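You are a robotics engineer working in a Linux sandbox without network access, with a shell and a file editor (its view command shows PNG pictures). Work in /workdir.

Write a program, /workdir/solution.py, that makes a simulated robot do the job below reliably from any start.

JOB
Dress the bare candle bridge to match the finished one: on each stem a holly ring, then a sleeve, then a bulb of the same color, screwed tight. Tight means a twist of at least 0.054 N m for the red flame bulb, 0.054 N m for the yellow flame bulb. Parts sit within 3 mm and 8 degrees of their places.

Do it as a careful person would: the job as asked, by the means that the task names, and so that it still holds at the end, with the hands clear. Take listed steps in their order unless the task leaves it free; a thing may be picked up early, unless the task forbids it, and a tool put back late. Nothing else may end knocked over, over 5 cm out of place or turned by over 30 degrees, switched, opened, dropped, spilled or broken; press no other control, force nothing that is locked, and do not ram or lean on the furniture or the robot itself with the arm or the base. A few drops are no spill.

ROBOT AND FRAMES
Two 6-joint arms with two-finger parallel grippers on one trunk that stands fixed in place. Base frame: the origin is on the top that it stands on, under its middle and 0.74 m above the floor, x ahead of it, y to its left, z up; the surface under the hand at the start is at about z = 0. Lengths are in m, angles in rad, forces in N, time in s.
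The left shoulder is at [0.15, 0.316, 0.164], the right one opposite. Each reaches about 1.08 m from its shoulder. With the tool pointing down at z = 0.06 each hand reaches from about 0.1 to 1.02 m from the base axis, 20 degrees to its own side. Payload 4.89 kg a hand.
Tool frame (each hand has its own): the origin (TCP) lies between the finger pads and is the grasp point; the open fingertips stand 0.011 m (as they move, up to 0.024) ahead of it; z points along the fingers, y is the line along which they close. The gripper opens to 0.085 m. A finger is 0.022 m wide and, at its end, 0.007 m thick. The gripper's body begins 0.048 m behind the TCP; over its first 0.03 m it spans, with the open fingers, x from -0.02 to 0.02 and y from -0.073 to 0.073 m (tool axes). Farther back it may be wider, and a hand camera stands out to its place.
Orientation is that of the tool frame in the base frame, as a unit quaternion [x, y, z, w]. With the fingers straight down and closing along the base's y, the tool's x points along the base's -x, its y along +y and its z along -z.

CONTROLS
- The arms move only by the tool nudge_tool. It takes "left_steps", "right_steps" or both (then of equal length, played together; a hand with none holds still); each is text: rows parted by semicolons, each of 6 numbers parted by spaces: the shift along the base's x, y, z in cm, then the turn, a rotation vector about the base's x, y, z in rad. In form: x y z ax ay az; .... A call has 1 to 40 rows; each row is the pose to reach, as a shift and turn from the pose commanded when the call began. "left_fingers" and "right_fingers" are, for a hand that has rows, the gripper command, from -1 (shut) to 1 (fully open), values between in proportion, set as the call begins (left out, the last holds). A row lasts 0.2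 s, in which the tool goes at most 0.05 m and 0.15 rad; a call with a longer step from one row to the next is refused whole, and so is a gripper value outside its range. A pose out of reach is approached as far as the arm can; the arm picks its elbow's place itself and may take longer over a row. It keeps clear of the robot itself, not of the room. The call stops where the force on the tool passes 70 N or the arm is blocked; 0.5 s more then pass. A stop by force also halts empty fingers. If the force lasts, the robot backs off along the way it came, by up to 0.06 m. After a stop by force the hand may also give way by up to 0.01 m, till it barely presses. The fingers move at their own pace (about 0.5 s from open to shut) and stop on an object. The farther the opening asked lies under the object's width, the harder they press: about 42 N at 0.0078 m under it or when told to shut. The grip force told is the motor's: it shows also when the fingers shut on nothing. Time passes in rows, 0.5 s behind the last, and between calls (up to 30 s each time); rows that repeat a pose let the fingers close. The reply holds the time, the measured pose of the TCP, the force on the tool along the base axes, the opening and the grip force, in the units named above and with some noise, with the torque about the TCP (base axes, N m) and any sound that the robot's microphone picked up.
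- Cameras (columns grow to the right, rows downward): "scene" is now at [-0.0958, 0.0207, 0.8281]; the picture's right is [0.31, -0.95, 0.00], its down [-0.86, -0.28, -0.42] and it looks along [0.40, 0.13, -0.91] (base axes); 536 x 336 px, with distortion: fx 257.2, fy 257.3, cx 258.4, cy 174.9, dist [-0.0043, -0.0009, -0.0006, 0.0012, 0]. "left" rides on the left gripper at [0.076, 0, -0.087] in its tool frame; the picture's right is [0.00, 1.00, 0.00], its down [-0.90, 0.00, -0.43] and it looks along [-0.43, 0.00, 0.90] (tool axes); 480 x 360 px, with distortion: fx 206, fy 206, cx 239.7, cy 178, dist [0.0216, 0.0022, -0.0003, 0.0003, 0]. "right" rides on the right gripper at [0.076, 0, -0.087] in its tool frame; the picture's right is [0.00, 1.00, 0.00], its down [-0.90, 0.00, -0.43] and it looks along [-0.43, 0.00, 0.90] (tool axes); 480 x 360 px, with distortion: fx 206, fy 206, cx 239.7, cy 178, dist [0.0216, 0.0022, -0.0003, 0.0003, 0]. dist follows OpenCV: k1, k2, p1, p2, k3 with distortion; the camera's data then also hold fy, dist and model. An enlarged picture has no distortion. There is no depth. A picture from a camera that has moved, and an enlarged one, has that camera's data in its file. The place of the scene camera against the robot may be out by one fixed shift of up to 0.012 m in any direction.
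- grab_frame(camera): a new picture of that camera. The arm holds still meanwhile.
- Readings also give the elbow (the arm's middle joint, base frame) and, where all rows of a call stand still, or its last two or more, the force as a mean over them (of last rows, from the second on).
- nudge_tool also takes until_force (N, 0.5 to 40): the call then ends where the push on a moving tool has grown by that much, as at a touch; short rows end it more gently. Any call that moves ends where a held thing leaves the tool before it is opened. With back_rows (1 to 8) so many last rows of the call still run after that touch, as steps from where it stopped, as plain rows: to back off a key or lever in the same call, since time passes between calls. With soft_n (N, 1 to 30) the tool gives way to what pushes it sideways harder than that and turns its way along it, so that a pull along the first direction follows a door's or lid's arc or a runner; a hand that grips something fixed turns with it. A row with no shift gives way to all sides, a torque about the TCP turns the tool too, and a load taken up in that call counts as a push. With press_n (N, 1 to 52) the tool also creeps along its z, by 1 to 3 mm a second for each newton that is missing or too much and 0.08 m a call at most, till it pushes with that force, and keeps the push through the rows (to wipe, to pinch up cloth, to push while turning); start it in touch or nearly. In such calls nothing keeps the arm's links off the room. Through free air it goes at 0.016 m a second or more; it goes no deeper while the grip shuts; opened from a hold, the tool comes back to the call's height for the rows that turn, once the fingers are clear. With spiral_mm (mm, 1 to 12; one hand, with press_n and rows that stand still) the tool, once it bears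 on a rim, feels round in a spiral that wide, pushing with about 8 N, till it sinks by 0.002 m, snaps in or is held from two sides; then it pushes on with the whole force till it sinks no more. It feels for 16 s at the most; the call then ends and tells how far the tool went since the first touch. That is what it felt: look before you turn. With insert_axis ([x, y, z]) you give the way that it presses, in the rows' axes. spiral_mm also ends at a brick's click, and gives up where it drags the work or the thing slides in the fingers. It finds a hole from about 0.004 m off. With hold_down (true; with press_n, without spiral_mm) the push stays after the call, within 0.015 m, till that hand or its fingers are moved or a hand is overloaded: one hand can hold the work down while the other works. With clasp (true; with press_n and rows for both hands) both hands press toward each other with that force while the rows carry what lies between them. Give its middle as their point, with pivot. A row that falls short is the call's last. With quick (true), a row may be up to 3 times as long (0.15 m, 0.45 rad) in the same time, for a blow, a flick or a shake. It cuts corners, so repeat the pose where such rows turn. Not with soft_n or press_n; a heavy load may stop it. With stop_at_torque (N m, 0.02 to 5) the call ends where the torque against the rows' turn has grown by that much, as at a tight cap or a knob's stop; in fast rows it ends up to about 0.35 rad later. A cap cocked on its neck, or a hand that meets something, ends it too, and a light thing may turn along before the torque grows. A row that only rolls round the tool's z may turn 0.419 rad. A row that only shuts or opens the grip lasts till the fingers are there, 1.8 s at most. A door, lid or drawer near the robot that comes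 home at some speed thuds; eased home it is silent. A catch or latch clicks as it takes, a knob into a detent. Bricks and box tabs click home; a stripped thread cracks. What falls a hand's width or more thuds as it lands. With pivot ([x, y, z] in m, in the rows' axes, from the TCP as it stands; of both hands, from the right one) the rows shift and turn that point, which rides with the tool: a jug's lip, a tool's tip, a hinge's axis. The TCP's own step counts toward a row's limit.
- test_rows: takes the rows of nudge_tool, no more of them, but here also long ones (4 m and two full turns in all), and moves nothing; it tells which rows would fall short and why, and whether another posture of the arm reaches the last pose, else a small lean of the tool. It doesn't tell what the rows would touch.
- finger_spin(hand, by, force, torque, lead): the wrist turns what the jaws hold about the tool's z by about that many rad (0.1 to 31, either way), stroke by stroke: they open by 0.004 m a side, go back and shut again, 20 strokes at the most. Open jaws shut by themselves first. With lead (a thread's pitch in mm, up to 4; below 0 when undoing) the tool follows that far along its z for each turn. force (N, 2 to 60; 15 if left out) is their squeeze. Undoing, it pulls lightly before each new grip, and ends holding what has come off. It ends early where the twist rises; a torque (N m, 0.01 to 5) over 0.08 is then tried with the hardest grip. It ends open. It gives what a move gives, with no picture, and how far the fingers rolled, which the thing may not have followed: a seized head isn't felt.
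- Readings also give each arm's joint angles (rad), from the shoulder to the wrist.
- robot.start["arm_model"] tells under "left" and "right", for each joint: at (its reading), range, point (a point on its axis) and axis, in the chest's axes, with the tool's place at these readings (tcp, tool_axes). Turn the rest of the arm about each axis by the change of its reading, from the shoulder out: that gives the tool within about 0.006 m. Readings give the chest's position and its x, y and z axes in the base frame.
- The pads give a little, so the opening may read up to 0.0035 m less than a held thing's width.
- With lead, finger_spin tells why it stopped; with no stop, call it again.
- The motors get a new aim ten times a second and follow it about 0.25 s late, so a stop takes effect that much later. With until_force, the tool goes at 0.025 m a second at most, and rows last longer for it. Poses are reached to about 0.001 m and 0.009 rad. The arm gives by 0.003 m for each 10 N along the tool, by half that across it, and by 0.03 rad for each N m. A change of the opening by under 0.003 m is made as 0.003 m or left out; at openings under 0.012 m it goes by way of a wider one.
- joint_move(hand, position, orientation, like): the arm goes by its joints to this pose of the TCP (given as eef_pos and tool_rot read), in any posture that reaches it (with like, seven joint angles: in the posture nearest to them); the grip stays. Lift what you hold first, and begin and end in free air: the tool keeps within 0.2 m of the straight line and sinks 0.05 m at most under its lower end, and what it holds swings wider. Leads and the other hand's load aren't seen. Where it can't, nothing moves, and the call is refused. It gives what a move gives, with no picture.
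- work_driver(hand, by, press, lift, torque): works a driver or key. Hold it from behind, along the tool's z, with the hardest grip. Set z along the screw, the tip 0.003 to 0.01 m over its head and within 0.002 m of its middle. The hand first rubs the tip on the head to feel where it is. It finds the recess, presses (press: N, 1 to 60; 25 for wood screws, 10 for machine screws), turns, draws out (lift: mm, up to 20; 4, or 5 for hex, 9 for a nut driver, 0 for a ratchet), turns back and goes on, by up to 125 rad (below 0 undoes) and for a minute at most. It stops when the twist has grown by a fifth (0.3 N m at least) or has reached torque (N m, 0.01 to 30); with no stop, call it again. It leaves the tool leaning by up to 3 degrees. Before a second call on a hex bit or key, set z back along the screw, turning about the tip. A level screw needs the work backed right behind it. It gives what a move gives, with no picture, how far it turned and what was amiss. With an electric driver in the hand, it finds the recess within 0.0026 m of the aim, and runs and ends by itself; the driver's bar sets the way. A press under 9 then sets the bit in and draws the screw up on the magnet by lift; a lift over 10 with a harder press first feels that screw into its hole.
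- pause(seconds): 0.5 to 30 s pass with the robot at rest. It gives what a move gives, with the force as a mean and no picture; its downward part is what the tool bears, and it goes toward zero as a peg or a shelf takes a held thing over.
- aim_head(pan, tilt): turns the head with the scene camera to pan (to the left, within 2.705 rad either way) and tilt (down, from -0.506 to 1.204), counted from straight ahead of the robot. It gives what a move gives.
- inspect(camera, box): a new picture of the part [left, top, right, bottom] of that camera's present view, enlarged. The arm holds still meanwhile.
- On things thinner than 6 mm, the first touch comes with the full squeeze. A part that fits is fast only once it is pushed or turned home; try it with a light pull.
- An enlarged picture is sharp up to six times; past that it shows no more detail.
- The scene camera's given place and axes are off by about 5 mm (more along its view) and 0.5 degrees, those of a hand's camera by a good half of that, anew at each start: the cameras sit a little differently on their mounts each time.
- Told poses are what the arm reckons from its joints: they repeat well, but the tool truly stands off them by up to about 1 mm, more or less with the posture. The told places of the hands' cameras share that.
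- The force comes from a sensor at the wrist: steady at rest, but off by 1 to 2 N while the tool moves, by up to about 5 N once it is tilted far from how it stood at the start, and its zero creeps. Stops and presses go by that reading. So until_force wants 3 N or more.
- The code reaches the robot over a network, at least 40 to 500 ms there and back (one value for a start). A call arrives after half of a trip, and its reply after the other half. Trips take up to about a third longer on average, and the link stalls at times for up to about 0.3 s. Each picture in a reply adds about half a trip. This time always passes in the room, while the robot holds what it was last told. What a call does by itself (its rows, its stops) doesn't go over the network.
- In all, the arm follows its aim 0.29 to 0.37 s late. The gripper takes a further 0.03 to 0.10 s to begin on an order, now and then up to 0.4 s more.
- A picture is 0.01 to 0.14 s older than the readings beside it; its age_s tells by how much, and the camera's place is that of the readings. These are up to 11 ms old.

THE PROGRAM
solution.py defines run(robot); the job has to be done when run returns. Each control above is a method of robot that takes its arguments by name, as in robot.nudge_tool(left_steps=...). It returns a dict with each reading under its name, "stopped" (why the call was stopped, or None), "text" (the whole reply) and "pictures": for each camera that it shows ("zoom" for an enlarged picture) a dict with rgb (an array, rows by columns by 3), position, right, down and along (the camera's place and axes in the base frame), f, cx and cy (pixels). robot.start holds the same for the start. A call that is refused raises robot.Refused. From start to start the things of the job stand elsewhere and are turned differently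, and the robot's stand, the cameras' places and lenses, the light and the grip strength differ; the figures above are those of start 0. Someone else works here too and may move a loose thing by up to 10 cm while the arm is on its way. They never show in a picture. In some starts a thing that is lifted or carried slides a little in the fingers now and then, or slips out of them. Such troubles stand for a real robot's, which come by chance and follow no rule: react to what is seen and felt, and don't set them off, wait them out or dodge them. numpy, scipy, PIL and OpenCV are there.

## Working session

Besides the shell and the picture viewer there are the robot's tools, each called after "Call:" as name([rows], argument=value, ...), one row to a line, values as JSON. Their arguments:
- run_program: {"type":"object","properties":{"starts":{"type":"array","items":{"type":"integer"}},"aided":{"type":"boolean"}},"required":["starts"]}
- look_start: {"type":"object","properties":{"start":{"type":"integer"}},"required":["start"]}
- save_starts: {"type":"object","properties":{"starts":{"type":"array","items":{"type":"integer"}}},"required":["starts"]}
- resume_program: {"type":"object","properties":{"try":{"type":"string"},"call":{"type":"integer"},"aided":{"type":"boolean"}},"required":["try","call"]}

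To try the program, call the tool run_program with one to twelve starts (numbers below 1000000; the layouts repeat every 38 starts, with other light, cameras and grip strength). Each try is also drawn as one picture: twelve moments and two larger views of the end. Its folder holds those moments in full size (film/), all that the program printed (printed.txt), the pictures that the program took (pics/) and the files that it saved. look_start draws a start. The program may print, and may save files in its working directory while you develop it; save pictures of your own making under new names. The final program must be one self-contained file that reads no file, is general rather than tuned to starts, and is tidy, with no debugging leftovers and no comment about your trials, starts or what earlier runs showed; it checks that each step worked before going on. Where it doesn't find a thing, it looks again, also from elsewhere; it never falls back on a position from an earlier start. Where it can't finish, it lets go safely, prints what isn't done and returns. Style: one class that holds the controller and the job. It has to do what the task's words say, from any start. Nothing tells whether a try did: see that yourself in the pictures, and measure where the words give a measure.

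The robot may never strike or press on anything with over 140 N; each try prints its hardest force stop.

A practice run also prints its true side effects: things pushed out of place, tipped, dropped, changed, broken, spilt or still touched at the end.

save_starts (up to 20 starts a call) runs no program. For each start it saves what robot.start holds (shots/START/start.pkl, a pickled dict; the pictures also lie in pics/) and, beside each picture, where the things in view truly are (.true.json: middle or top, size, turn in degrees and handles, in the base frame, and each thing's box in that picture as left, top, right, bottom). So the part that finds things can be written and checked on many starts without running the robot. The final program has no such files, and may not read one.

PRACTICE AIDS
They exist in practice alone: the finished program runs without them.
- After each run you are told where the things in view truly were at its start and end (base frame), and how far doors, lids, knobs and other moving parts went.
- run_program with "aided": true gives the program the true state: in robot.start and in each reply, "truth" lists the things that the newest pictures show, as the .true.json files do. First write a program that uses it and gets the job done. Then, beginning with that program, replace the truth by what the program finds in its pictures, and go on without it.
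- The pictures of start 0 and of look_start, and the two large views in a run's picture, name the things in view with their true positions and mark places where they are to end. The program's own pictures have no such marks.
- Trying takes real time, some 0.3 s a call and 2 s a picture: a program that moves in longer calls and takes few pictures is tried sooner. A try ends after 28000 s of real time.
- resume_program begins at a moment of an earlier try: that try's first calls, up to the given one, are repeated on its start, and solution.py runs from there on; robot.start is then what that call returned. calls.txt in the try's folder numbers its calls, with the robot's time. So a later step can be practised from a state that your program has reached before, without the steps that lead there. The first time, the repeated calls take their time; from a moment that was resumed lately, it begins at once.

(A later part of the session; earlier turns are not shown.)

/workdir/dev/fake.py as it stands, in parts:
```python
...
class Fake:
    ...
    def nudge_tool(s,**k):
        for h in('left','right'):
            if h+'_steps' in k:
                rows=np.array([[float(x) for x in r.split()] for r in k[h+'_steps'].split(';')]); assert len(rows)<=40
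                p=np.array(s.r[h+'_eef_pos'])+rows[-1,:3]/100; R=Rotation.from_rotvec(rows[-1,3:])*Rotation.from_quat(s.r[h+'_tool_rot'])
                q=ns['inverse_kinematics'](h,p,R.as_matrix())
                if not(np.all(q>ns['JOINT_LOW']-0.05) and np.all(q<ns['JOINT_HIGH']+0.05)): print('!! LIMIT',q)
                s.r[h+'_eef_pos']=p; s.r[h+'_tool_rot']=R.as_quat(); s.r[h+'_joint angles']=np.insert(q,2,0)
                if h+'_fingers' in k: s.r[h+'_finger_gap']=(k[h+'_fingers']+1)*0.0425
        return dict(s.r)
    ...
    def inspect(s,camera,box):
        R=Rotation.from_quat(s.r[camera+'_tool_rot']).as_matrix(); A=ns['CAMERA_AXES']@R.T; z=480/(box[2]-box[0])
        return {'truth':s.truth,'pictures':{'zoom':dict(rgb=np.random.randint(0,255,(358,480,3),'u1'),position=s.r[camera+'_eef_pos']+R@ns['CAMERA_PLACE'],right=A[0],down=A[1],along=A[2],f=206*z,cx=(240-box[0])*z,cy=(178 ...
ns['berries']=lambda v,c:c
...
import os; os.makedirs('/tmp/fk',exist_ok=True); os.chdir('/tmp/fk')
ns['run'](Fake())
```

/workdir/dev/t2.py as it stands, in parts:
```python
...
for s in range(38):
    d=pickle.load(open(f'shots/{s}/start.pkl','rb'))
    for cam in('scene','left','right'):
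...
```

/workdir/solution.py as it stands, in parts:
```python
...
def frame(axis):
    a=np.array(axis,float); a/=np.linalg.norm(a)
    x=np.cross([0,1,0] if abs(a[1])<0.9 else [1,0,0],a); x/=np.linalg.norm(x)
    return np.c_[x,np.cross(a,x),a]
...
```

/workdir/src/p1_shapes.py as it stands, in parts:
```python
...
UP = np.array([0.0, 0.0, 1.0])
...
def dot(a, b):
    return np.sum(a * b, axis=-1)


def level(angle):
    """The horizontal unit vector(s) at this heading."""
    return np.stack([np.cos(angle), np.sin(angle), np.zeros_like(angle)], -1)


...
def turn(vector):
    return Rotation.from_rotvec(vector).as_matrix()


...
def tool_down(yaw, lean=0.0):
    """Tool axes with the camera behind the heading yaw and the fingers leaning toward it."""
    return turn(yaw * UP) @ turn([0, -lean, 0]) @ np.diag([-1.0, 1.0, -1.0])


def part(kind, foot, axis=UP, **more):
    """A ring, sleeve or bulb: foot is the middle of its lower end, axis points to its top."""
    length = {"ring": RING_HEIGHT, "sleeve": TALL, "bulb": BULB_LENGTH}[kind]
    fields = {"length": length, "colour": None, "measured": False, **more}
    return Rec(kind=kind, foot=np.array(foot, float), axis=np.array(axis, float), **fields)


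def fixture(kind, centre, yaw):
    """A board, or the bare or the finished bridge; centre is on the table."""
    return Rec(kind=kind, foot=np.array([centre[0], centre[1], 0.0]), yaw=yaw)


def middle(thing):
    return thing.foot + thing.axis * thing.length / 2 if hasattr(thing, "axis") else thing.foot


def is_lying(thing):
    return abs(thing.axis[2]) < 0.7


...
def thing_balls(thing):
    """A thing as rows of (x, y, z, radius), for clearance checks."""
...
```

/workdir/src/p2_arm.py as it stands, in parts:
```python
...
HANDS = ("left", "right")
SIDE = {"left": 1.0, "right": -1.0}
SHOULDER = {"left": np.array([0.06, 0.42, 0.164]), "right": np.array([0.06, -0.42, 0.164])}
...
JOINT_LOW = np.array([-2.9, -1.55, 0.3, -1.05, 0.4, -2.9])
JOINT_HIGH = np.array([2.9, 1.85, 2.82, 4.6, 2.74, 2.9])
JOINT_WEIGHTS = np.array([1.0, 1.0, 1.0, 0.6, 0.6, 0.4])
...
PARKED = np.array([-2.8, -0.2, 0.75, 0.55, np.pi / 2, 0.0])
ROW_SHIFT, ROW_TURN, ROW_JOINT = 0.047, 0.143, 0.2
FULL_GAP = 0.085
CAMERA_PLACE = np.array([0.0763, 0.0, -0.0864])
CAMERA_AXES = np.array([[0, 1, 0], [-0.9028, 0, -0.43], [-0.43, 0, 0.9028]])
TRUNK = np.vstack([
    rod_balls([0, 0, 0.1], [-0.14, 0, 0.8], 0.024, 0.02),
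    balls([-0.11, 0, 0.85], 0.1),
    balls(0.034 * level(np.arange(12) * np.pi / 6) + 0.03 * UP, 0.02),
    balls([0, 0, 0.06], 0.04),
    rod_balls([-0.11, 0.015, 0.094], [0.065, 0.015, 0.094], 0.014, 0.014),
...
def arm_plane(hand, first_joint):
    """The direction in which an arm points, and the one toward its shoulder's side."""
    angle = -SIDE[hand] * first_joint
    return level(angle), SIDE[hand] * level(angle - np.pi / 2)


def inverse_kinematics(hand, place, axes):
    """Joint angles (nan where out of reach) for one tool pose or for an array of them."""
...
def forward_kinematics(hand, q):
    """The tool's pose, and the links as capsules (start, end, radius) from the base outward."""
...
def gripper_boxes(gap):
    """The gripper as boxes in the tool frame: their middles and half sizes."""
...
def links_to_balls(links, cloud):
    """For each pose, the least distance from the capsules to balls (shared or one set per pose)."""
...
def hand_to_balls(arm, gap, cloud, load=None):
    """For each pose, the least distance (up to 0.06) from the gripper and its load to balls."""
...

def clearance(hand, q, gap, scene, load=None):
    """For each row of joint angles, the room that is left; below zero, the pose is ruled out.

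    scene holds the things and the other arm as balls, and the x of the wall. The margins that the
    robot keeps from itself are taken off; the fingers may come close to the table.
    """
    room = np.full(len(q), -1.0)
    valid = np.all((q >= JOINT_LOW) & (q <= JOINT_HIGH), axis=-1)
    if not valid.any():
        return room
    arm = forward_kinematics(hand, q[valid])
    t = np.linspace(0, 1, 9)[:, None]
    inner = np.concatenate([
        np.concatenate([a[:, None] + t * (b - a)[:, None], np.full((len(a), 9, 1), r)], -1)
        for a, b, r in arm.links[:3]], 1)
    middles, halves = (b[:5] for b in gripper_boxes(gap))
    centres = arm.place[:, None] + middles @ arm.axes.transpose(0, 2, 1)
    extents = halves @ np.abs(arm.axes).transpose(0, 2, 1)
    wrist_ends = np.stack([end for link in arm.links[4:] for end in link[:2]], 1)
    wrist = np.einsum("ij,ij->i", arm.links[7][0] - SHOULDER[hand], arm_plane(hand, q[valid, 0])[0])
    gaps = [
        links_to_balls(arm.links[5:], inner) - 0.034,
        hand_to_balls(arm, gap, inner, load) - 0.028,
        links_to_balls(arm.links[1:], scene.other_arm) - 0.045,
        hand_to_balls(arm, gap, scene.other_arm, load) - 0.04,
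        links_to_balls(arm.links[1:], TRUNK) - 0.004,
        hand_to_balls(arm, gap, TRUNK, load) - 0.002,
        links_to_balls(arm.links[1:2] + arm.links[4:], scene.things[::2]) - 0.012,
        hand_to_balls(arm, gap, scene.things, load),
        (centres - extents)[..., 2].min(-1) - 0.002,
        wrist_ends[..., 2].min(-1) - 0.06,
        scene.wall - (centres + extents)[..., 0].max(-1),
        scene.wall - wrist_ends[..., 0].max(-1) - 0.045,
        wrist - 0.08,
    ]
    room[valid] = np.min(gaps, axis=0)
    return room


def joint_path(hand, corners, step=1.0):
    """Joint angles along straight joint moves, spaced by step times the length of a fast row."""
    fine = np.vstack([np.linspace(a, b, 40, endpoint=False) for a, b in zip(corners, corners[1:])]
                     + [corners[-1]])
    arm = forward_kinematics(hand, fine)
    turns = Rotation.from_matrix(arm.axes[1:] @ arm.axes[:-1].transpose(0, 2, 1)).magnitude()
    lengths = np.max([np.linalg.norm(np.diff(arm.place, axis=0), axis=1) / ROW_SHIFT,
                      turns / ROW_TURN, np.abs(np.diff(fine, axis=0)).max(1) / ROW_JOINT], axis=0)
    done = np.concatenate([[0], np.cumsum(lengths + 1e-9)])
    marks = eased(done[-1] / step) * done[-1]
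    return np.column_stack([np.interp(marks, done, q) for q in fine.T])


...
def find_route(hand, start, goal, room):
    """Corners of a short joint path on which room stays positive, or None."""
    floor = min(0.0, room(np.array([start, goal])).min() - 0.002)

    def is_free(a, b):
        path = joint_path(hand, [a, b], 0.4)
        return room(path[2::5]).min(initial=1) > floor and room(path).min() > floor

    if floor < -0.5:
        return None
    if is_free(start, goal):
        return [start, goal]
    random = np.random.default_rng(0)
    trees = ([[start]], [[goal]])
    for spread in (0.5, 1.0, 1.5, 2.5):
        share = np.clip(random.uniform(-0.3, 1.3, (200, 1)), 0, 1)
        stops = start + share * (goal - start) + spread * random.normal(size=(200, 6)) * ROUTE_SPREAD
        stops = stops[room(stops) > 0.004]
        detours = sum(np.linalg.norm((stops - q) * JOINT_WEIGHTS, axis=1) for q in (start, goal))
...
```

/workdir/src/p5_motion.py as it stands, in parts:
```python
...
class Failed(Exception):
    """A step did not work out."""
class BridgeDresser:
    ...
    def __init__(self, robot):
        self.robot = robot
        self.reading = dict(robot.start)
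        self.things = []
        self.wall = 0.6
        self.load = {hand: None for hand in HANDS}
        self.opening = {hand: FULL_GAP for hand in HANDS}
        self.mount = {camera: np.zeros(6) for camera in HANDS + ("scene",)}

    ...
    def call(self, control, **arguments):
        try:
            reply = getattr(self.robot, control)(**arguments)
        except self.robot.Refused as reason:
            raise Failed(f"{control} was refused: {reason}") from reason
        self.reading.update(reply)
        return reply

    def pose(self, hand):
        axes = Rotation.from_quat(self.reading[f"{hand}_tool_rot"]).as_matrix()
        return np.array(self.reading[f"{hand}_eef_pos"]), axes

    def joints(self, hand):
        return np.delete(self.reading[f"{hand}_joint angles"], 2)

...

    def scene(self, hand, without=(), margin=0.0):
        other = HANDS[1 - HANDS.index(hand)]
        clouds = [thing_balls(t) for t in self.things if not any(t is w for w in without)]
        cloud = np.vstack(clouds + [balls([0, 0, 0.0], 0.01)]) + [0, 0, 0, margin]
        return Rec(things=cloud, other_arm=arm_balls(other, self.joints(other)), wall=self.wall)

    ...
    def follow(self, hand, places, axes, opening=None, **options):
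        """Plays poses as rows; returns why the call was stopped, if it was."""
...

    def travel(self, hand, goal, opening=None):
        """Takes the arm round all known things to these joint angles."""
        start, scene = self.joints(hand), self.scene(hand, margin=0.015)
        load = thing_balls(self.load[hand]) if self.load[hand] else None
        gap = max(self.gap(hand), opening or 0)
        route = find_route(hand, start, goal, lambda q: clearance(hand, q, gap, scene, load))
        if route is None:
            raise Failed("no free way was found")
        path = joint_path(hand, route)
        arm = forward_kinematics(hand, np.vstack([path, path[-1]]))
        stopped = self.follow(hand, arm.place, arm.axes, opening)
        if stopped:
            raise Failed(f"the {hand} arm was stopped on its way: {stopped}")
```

View /workdir/dev/m.png

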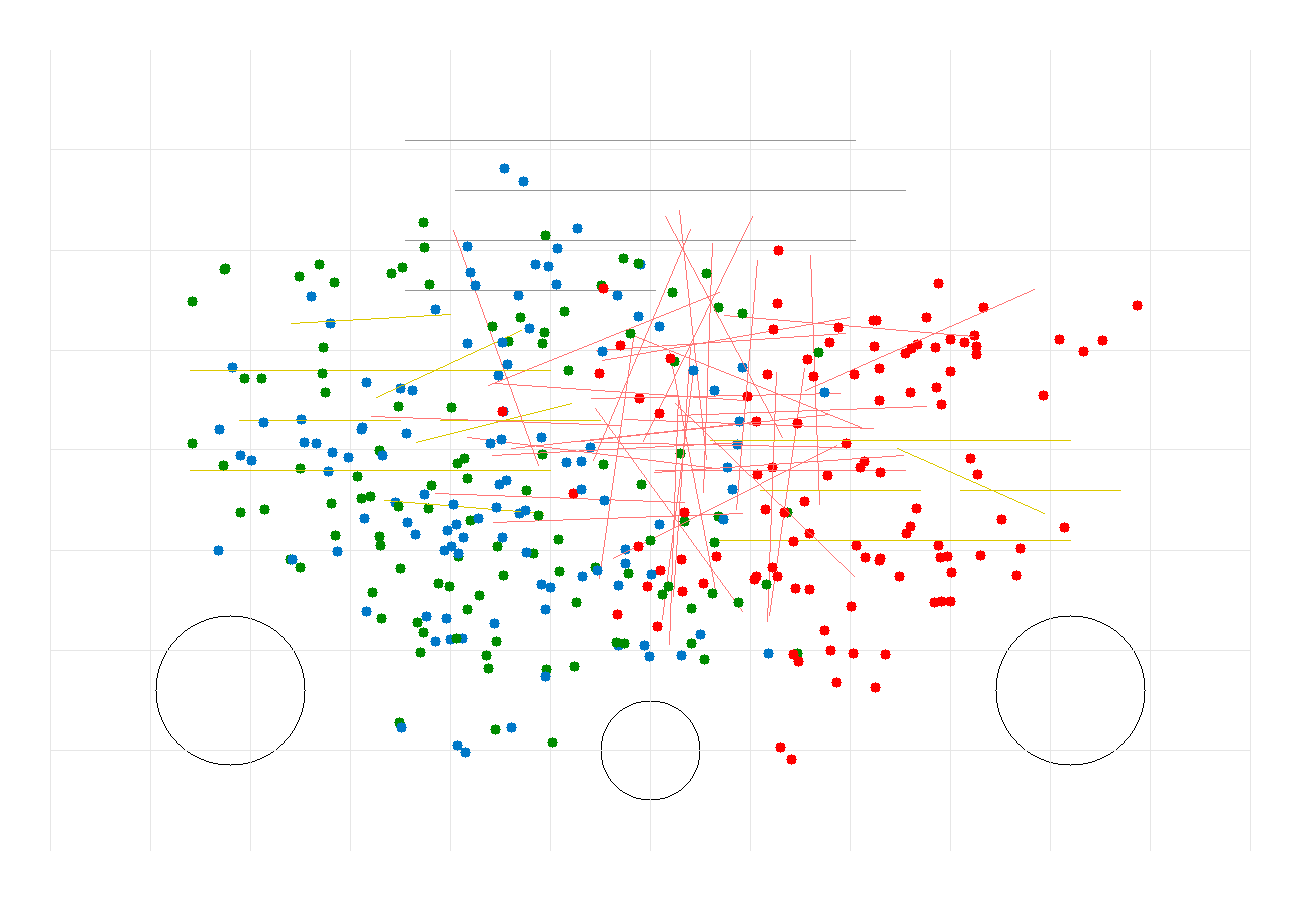

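```bash
cd /workdir; python3 - <<'EOF'
import pickle,numpy as np
from scipy.spatial.transform import Rotation as R
for h in('left','right'):
    A=[]
    for s in range(38):
        st=pickle.load(open(f'shots/{s}/start.pkl','rb')); p=st['pictures'][h]; M=R.from_quat(st[h+'_tool_rot']).as_matrix()
        A.append(np.r_[M.T@(np.array(p['position'])-st[h+'_eef_pos']),M.T@p['along'],p['f'],p['cx'],p['cy'],p['dist'][0]])
    A=np.array(A); print(A.min(0).round(4),A.max(0).round(4))
print(p.keys())
p='/workdir/src/p2_arm.py'; s=open(p).read()
a=s.index('def clearance'); b=s.index('def joint_path')
s=s[:a]+'''def clearance(hand, q, gap, scene, load=None):
    """For each row of joint angles, the room to the robot itself, to things and to the table.

    scene holds the things and the other arm as balls, and the x of the wall; load is a held thing
    as balls in the tool frame. The margins that the robot keeps from itself are taken off.
    """
    room = np.full((len(q), 3), -1.0)
    valid = np.all((q >= JOINT_LOW) & (q <= JOINT_HIGH), axis=-1)
    if not valid.any():
        return room
    arm = forward_kinematics(hand, q[valid])
    t = np.linspace(0, 1, 9)[:, None]
    inner = np.concatenate([
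        np.concatenate([a[:, None] + t * (b - a)[:, None], np.full((len(a), 9, 1), r)], -1)
        for a, b, r in arm.links[:3]], 1)
    middles, halves = gripper_boxes(gap)
    centres = arm.place[:, None] + middles @ arm.axes.transpose(0, 2, 1)
    extents = halves @ np.abs(arm.axes).transpose(0, 2, 1)
    wrist_ends = np.stack([end for link in arm.links[4:] for end in link[:2]], 1)
    outward = dot(arm.links[7][0] - SHOULDER[hand], arm_plane(hand, q[valid, 0])[0])
    to_robot = [
        links_to_balls(arm.links[5:], inner) - 0.034,
        hand_to_balls(arm, gap, inner, load) - 0.028,
        links_to_balls(arm.links[1:], scene.other_arm) - 0.045,
        hand_to_balls(arm, gap, scene.other_arm, load) - 0.04,
        links_to_balls(arm.links[1:], TRUNK) - 0.004,
        hand_to_balls(arm, gap, TRUNK, load) - 0.002,
        scene.wall - (centres + extents)[..., 0].max(-1),
        scene.wall - wrist_ends[..., 0].max(-1) - 0.045,
        outward - 0.08,
    ]
    to_things = [
        links_to_balls(arm.links[1:2] + arm.links[4:], scene.things[::2]) - 0.012,
        hand_to_balls(arm, gap, scene.things, load),
    ]
    lowest = (centres - extents)[..., 2]
    to_table = [lowest.min(-1), lowest[:, :5].min(-1) - 0.005, wrist_ends[..., 2].min(-1) - 0.06]
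    if load is not None:
        heights = arm.place[:, None, 2] + arm.axes[:, 2] @ load[:, :3].T
        to_table.append((heights - load[:, 3]).min(-1))
    room[valid] = np.column_stack([np.min(r, axis=0) for r in (to_robot, to_things, to_table)])
    return room


'''+s[b:]
s=s.replace('''    floor = min(0.0, room(np.array([start, goal])).min() - 0.002)

    def is_free(a, b):
        path = joint_path(hand, [a, b], 0.4)
        return room(path[2::5]).min(initial=1) > floor and room(path).min() > floor

    if floor < -0.5:
        return None
    if is_free''','''
    def is_free(a, b):
        path = joint_path(hand, [a, b], 0.4)
        return room(path[2::5]).min(initial=1) > 0 and room(path).min() > 0

    if is_free''')
open(p,'w').write(s)
p='/workdir/src/p5_motion.py'; s=open(p).read()
s=s.replace('''    def scene(self, hand, without=(), margin=0.0):''','''    def scene(self, hand, without=()):''').replace(" + [0, 0, 0, margin]","")
a=s.index('    def travel')
s=s[:a]+'''    def room(self, hand, q, gap=None, without=()):
        load = thing_balls(self.load[hand]) if self.load[hand] else None
        return clearance(hand, q, gap or self.gap(hand), self.scene(hand, without), load)

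    def travel(self, hand, goal, opening=None):
        """Takes the arm over and round all known things to these joint angles."""
        start, scene = np.clip(self.joints(hand), JOINT_LOW, JOINT_HIGH), self.scene(hand)
        load = thing_balls(self.load[hand]) if self.load[hand] else None
        gap = max(self.gap(hand), opening or 0)
        ends = clearance(hand, np.array([start, goal]), gap, scene, load)
        wanted = np.minimum([0, 0.015, self.safe_height], ends.min(0) - [0.002, 0.002, 0.01])
        route = ends[1].min() > -0.005 and find_route(
            hand, start, goal, lambda q: (clearance(hand, q, gap, scene, load) - wanted).min(-1))
        if not route:
            raise Failed(f"no free way was found for the {hand} arm")
        path = joint_path(hand, route)
        arm = forward_kinematics(hand, np.vstack([path, path[-1]]))
        stopped = self.follow(hand, arm.place, arm.axes, opening)
        if stopped:
            raise Failed(f"the {hand} arm was stopped on its way: {stopped}")

'''
s=s.replace("        self.wall = 0.6\n","        self.wall = 0.6\n        self.safe_height = 0.21\n")
open(p,'w').write(s)
EOF
cat > src/p3_view.py <<'EOF'
# ---------------------------------------------------------------- pictures


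def make_view(picture, mount=np.zeros(6)):
    """A picture with its camera; mount corrects the camera's told place and axes."""
    told = Rotation.from_matrix([picture["right"], picture["down"], picture["along"]]).as_matrix()
    tool_axes = told.T @ CAMERA_AXES
    return Rec(
        rgb=picture["rgb"], f=picture["f"], centre=np.array([picture["cx"], picture["cy"]]),
        place=picture["position"] + told.T @ mount[:3], axes=turn(mount[3:]) @ told,
        tool_place=picture["position"] - tool_axes @ CAMERA_PLACE, tool_axes=tool_axes)


def project(view, points):
    local = (points - view.place) @ view.axes.T
    return view.centre + view.f * local[..., :2] / np.maximum(local[..., 2:], 1e-3)


def on_plane(view, pixels, height):
    """Where the rays through these pixels meet a level plane."""
    flat = (np.asarray(pixels) - view.centre) / view.f
    rays = np.concatenate([flat, np.ones_like(flat[..., :1])], -1) @ view.axes
    return view.place + rays * (height - view.place[2]) / np.minimum(rays[..., 2:], -0.05)


def sample(image, pixels, border=cv2.BORDER_REPLICATE):
    maps = pixels.reshape(pixels.shape[0], -1, 2).astype(np.float32)
    values = cv2.remap(image, maps[..., 0], maps[..., 1], cv2.INTER_LINEAR, borderMode=border)
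    return values.reshape(pixels.shape[:-1] + image.shape[2:])


EOF
cat > src/p6_look.py <<'EOF'
    # ------------------------------------------------------------ looking

    def picture(self, hand, box):
        reply = self.call("inspect", camera=hand, box=[int(round(edge)) for edge in box])
        return make_view(reply["pictures"]["zoom"], self.mount[hand])

    def zoom(self, hand, point, reach):
        """An enlarged picture that shows at least reach (m) round the point."""
        place, axes = self.pose(hand)
        wide = self.robot.start["pictures"][hand]
        camera = Rec(place=place + axes @ CAMERA_PLACE, axes=CAMERA_AXES @ axes.T,
                     f=wide["f"], centre=np.array([wide["cx"], wide["cy"]]))
        size = np.array(wide["rgb"].shape[1::-1])
        share = 2 * reach * camera.f / ((point - camera.place) @ camera.axes[2]) / size[1]
        half = np.clip(share, 1 / 6, 1) * size / 2
        centre = np.clip(project(camera, point), half, size - half)
        return self.picture(hand, [*(centre - half), *(centre + half)])

    def ranked(self, hand, places, axes, gap=None, without=(), lifts=(0.0,), penalty=0.0, need=0.0):
        """Indices of the tool poses that have room at all these lifts, the best first."""
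        q = inverse_kinematics(hand, places + lifts[0] * UP, axes)
        cost = np.nan_to_num(np.abs(q - self.joints(hand)) @ JOINT_WEIGHTS) * 0.1 + penalty
        room = np.full(len(places), 0.012)
        for lift in lifts:
            left = np.nonzero(room > need)[0]
            q = inverse_kinematics(hand, places[left] + lift * UP, axes[left])
            now = self.room(hand, q, gap, without) + [0.002, 0, 0.012]
            room[left] = np.minimum(room[left], now.min(-1))
        return [i for i in np.argsort(cost - 150 * room) if room[i] > need]

    def go_to_any(self, hand, places, axes, opening=None):
        """Travels to the first of these poses to which there is a way; returns its index."""
        for i in range(min(len(places), 4)):
            try:
                self.travel(hand, inverse_kinematics(hand, places[i], axes[i]), opening)
                return i
            except Failed as failure:
                print(failure)
        raise Failed(f"the {hand} arm does not get there")

    def look_from_above(self, hand, point, distance, yaws=YAWS):
        """Brings the camera over a point, which then lies in the picture's free part."""
        options = [(y, lean) for lean in (0.0, -0.25, 0.25, -0.5, 0.5) for y in yaws]
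        axes = np.array([tool_down(yaw, lean - 0.14) for yaw, lean in options])
        places = point - axes @ (CAMERA_PLACE + distance * np.array([-np.sin(0.14), 0, np.cos(0.14)]))
        best = self.ranked(hand, places, axes, penalty=4 * np.abs(options)[:, 1], need=0.004)
        self.go_to_any(hand, places[best], axes[best])

EOF
sed -i 's/^FULL_GAP = 0.085/YAWS = np.arange(24) * np.pi \/ 12\nFULL_GAP = 0.085/' src/p2_arm.py
cat > dev/e13.py <<'EOF'
import pickle,json
np.set_printoptions(precision=4,suppress=True,linewidth=200)
class Exp(BridgeDresser):
    log=[]; truth={}; tag=''
    def picture(s,hand,box):
        r=s.call('inspect',camera=hand,box=[int(round(e)) for e in box]); pic=r['pictures']['zoom']
        for t in r.get('truth') or []:
            s.truth[t['name'],round(t['centre'][0],2),round(t['centre'][1],2)]=t
        s.log.append(dict(tag=s.tag,hand=hand,pic=pic,truth=r.get('truth'),q={h:s.joints(h) for h in HANDS},gap={h:s.gap(h) for h in HANDS}))
        return make_view(pic)
def conv(t):
    n=t['name']; c=np.array(t['centre']); yaw=np.radians(t['yaw']); lv=level(yaw)
    if 'bridge' in n: return fixture('finished' if 'fin' in n else 'bare',c,yaw)
    if 'board' in n or 'holder' in n: return fixture('board',c,yaw)
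    kind='ring' if 'ring' in n else 'sleeve' if 'sleeve' in n else 'bulb'; L=t['size'][2]
    ax=UP if t['tilt']<45 else -lv
    return part(kind,c-ax*L/2,ax,length=L,colour=n.split()[0] if kind=='bulb' else None)
def run(robot):
    e=Exp(robot); e.wall=max(0.6,*(e.pose(h)[0][0]+0.03 for h in HANDS))
    rng=np.random.default_rng(int(e.pose('left')[0][0]*1e4))
    try:
        e.travel('right',PARKED)
        for h in HANDS:
            s=SIDE[h]
            if h=='right': e.travel('left',PARKED)
            for spot in((0.43,0.21*s,0),(0.13,0.2*s,0)):
                e.tag='survey'; e.look_from_above(h,np.array(spot),0.38,[-0.2,0,0.2,np.pi-0.2,np.pi,np.pi+0.2]); print(h,spot,e.pose(h)[0],e.joints(h))
                e.picture(h,[0,0,300,225]); e.picture(h,[180,0,480,225])
        e.things=[conv(t) for t in e.truth.values()]; e.safe_height=0.1
        e.wall=[t for t in e.things if t.kind=='finished'][0].foot[0]+0.13
        P=[t for t in e.things if hasattr(t,'axis')]
        P=[t for t in P if t.kind=='sleeve' and is_lying(t)]+[t for t in P if t.colour=='yellow']+[t for t in P if t.colour=='red'][:1]+[t for t in P if t.kind=='sleeve'][:1]+[t for t in P if t.kind=='ring'][:1]
        for t in P:
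            c=middle(t); d=np.linalg.norm(c[:2]-SHOULDER['right'][:2])
            if not 0.28<d<0.85: continue
            try: e.look_from_above('right',c+rng.normal(size=3)*[0.01,0.01,0],0.22)
            except Failed as x: print(x); continue
            e.tag='local'; e.picture('right',[60,0,420,270]); e.tag='close '+t.kind; e.zoom('right',c,0.06 if t.kind=='sleeve' else 0.04)
    except Failed as x: print('FAILED',x)
    pickle.dump(e.log,open('log.pkl','wb'))
EOF
cat > dev/mk.sh <<'EOF'
cat src/p1_shapes.py src/p2_arm.py src/p3_view.py src/p5_motion.py src/p6_look.py "$@" > solution.py
EOF
sh dev/mk.sh dev/e13.py
sed -i "s/^ns\['run'\](Fake())/import time\nfor n in map(int,sys.argv[1:] or [0]):\n    t=time.time(); print('== start',n); ns['Exp'].truth={}; ns['run'](Fake(n)); print('cpu',time.time()-t)/; s/s.truth=json.load.*/s.truth=sum([json.load(open(f'\/workdir\/shots\/{n}\/pics\/000_{c}.true.json'))['things'] for c in('scene','left','right')],[])/" dev/fake.py
python3 dev/fake.py $(seq 0 37) 2>&1 | grep -v -e '^left' -e '^right' | tr '\n' ' ' | cut -c1-3000;  python3 dev/fake.py 0
```

```text
[ 7.530e-02 -9.000e-04 -8.700e-02 -4.326e-01 -2.500e-03  9.016e-01
  2.060e+02  2.397e+02  1.780e+02  2.160e-02] [ 7.730e-02  1.000e-03 -8.640e-02 -4.288e-01  2.200e-03  9.034e-01
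  2.060e+02  2.397e+02  1.780e+02  2.160e-02]
[ 7.560e-02 -5.000e-04 -8.670e-02 -4.318e-01 -1.900e-03  9.020e-01
  2.060e+02  2.397e+02  1.780e+02  2.160e-02] [ 7.730e-02  4.000e-04 -8.570e-02 -4.287e-01  2.000e-03  9.035e-01
  2.060e+02  2.397e+02  1.780e+02  2.160e-02]
dict_keys(['position', 'right', 'down', 'along', 'f', 'cx', 'cy', 'fy', 'dist', 'model', 'age_s', 'rgb'])
== start 0 cpu 0.40577030181884766 == start 1 cpu 0.7866420745849609 == start 2 cpu 0.37703919410705566 == start 3 cpu 0.27394533157348633 == start 4 cpu 0.5914404392242432 == start 5 cpu 0.34662389755249023 == start 6 cpu 1.0576491355895996 == start 7 cpu 0.49364447593688965 == start 8 cpu 0.5198745727539062 == start 9 cpu 0.4529149532318115 == start 10 cpu 0.6360642910003662 == start 11 cpu 0.6175265312194824 == start 12 cpu 0.19237232208251953 == start 13 cpu 0.3280339241027832 == start 14 cpu 0.3276481628417969 == start 15 cpu 0.9710104465484619 == start 16 cpu 0.7437851428985596 == start 17 cpu 0.790278434753418 == start 18 cpu 0.5961287021636963 == start 19 cpu 1.0856523513793945 == start 20 cpu 0.3327062129974365 == start 21 cpu 1.2542991638183594 == start 22 cpu 0.31249284744262695 == start 23 cpu 0.7589328289031982 == start 24 cpu 0.3323540687561035 == start 25 cpu 0.39162468910217285 == start 26 cpu 1.0408647060394287 == start 27 cpu 0.36419677734375 == start 28 cpu 0.4000096321105957 == start 29 cpu 0.42504262924194336 == start 30 cpu 0.2910473346710205 == start 31 cpu 0.5588359832763672 == start 32 cpu 0.7840938568115234 == start 33 cpu 1.3745322227478027 == start 34 cpu 1.155935287475586 == start 35 cpu 0.5643582344055176 == start 36 cpu 1.0137171745300293 == start 37 cpu 0.8487937450408936 
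== start 0
left (0.43, 0.21, 0) [0.4922 0.1974 0.2838] [ 0.1966  0.0318  1.6705  1.5623  1.5712 -0.0034]
left (0.13, 0.2, 0) [0.1922 0.1874 0.2838] [ 0.4875 -0.579   2.1062  1.3929  1.5312  0.2848]
right (0.43, -0.21, 0) [ 0.4922 -0.1974  0.2838] [ 0.1966  0.0318  1.6705  1.5623  1.5713 -0.0034]
right (0.13, -0.2, 0) [ 0.1922 -0.1874  0.2838] [ 0.4875 -0.579   2.1062  1.3929  1.5312  0.2848]
cpu 0.5066995620727539
```

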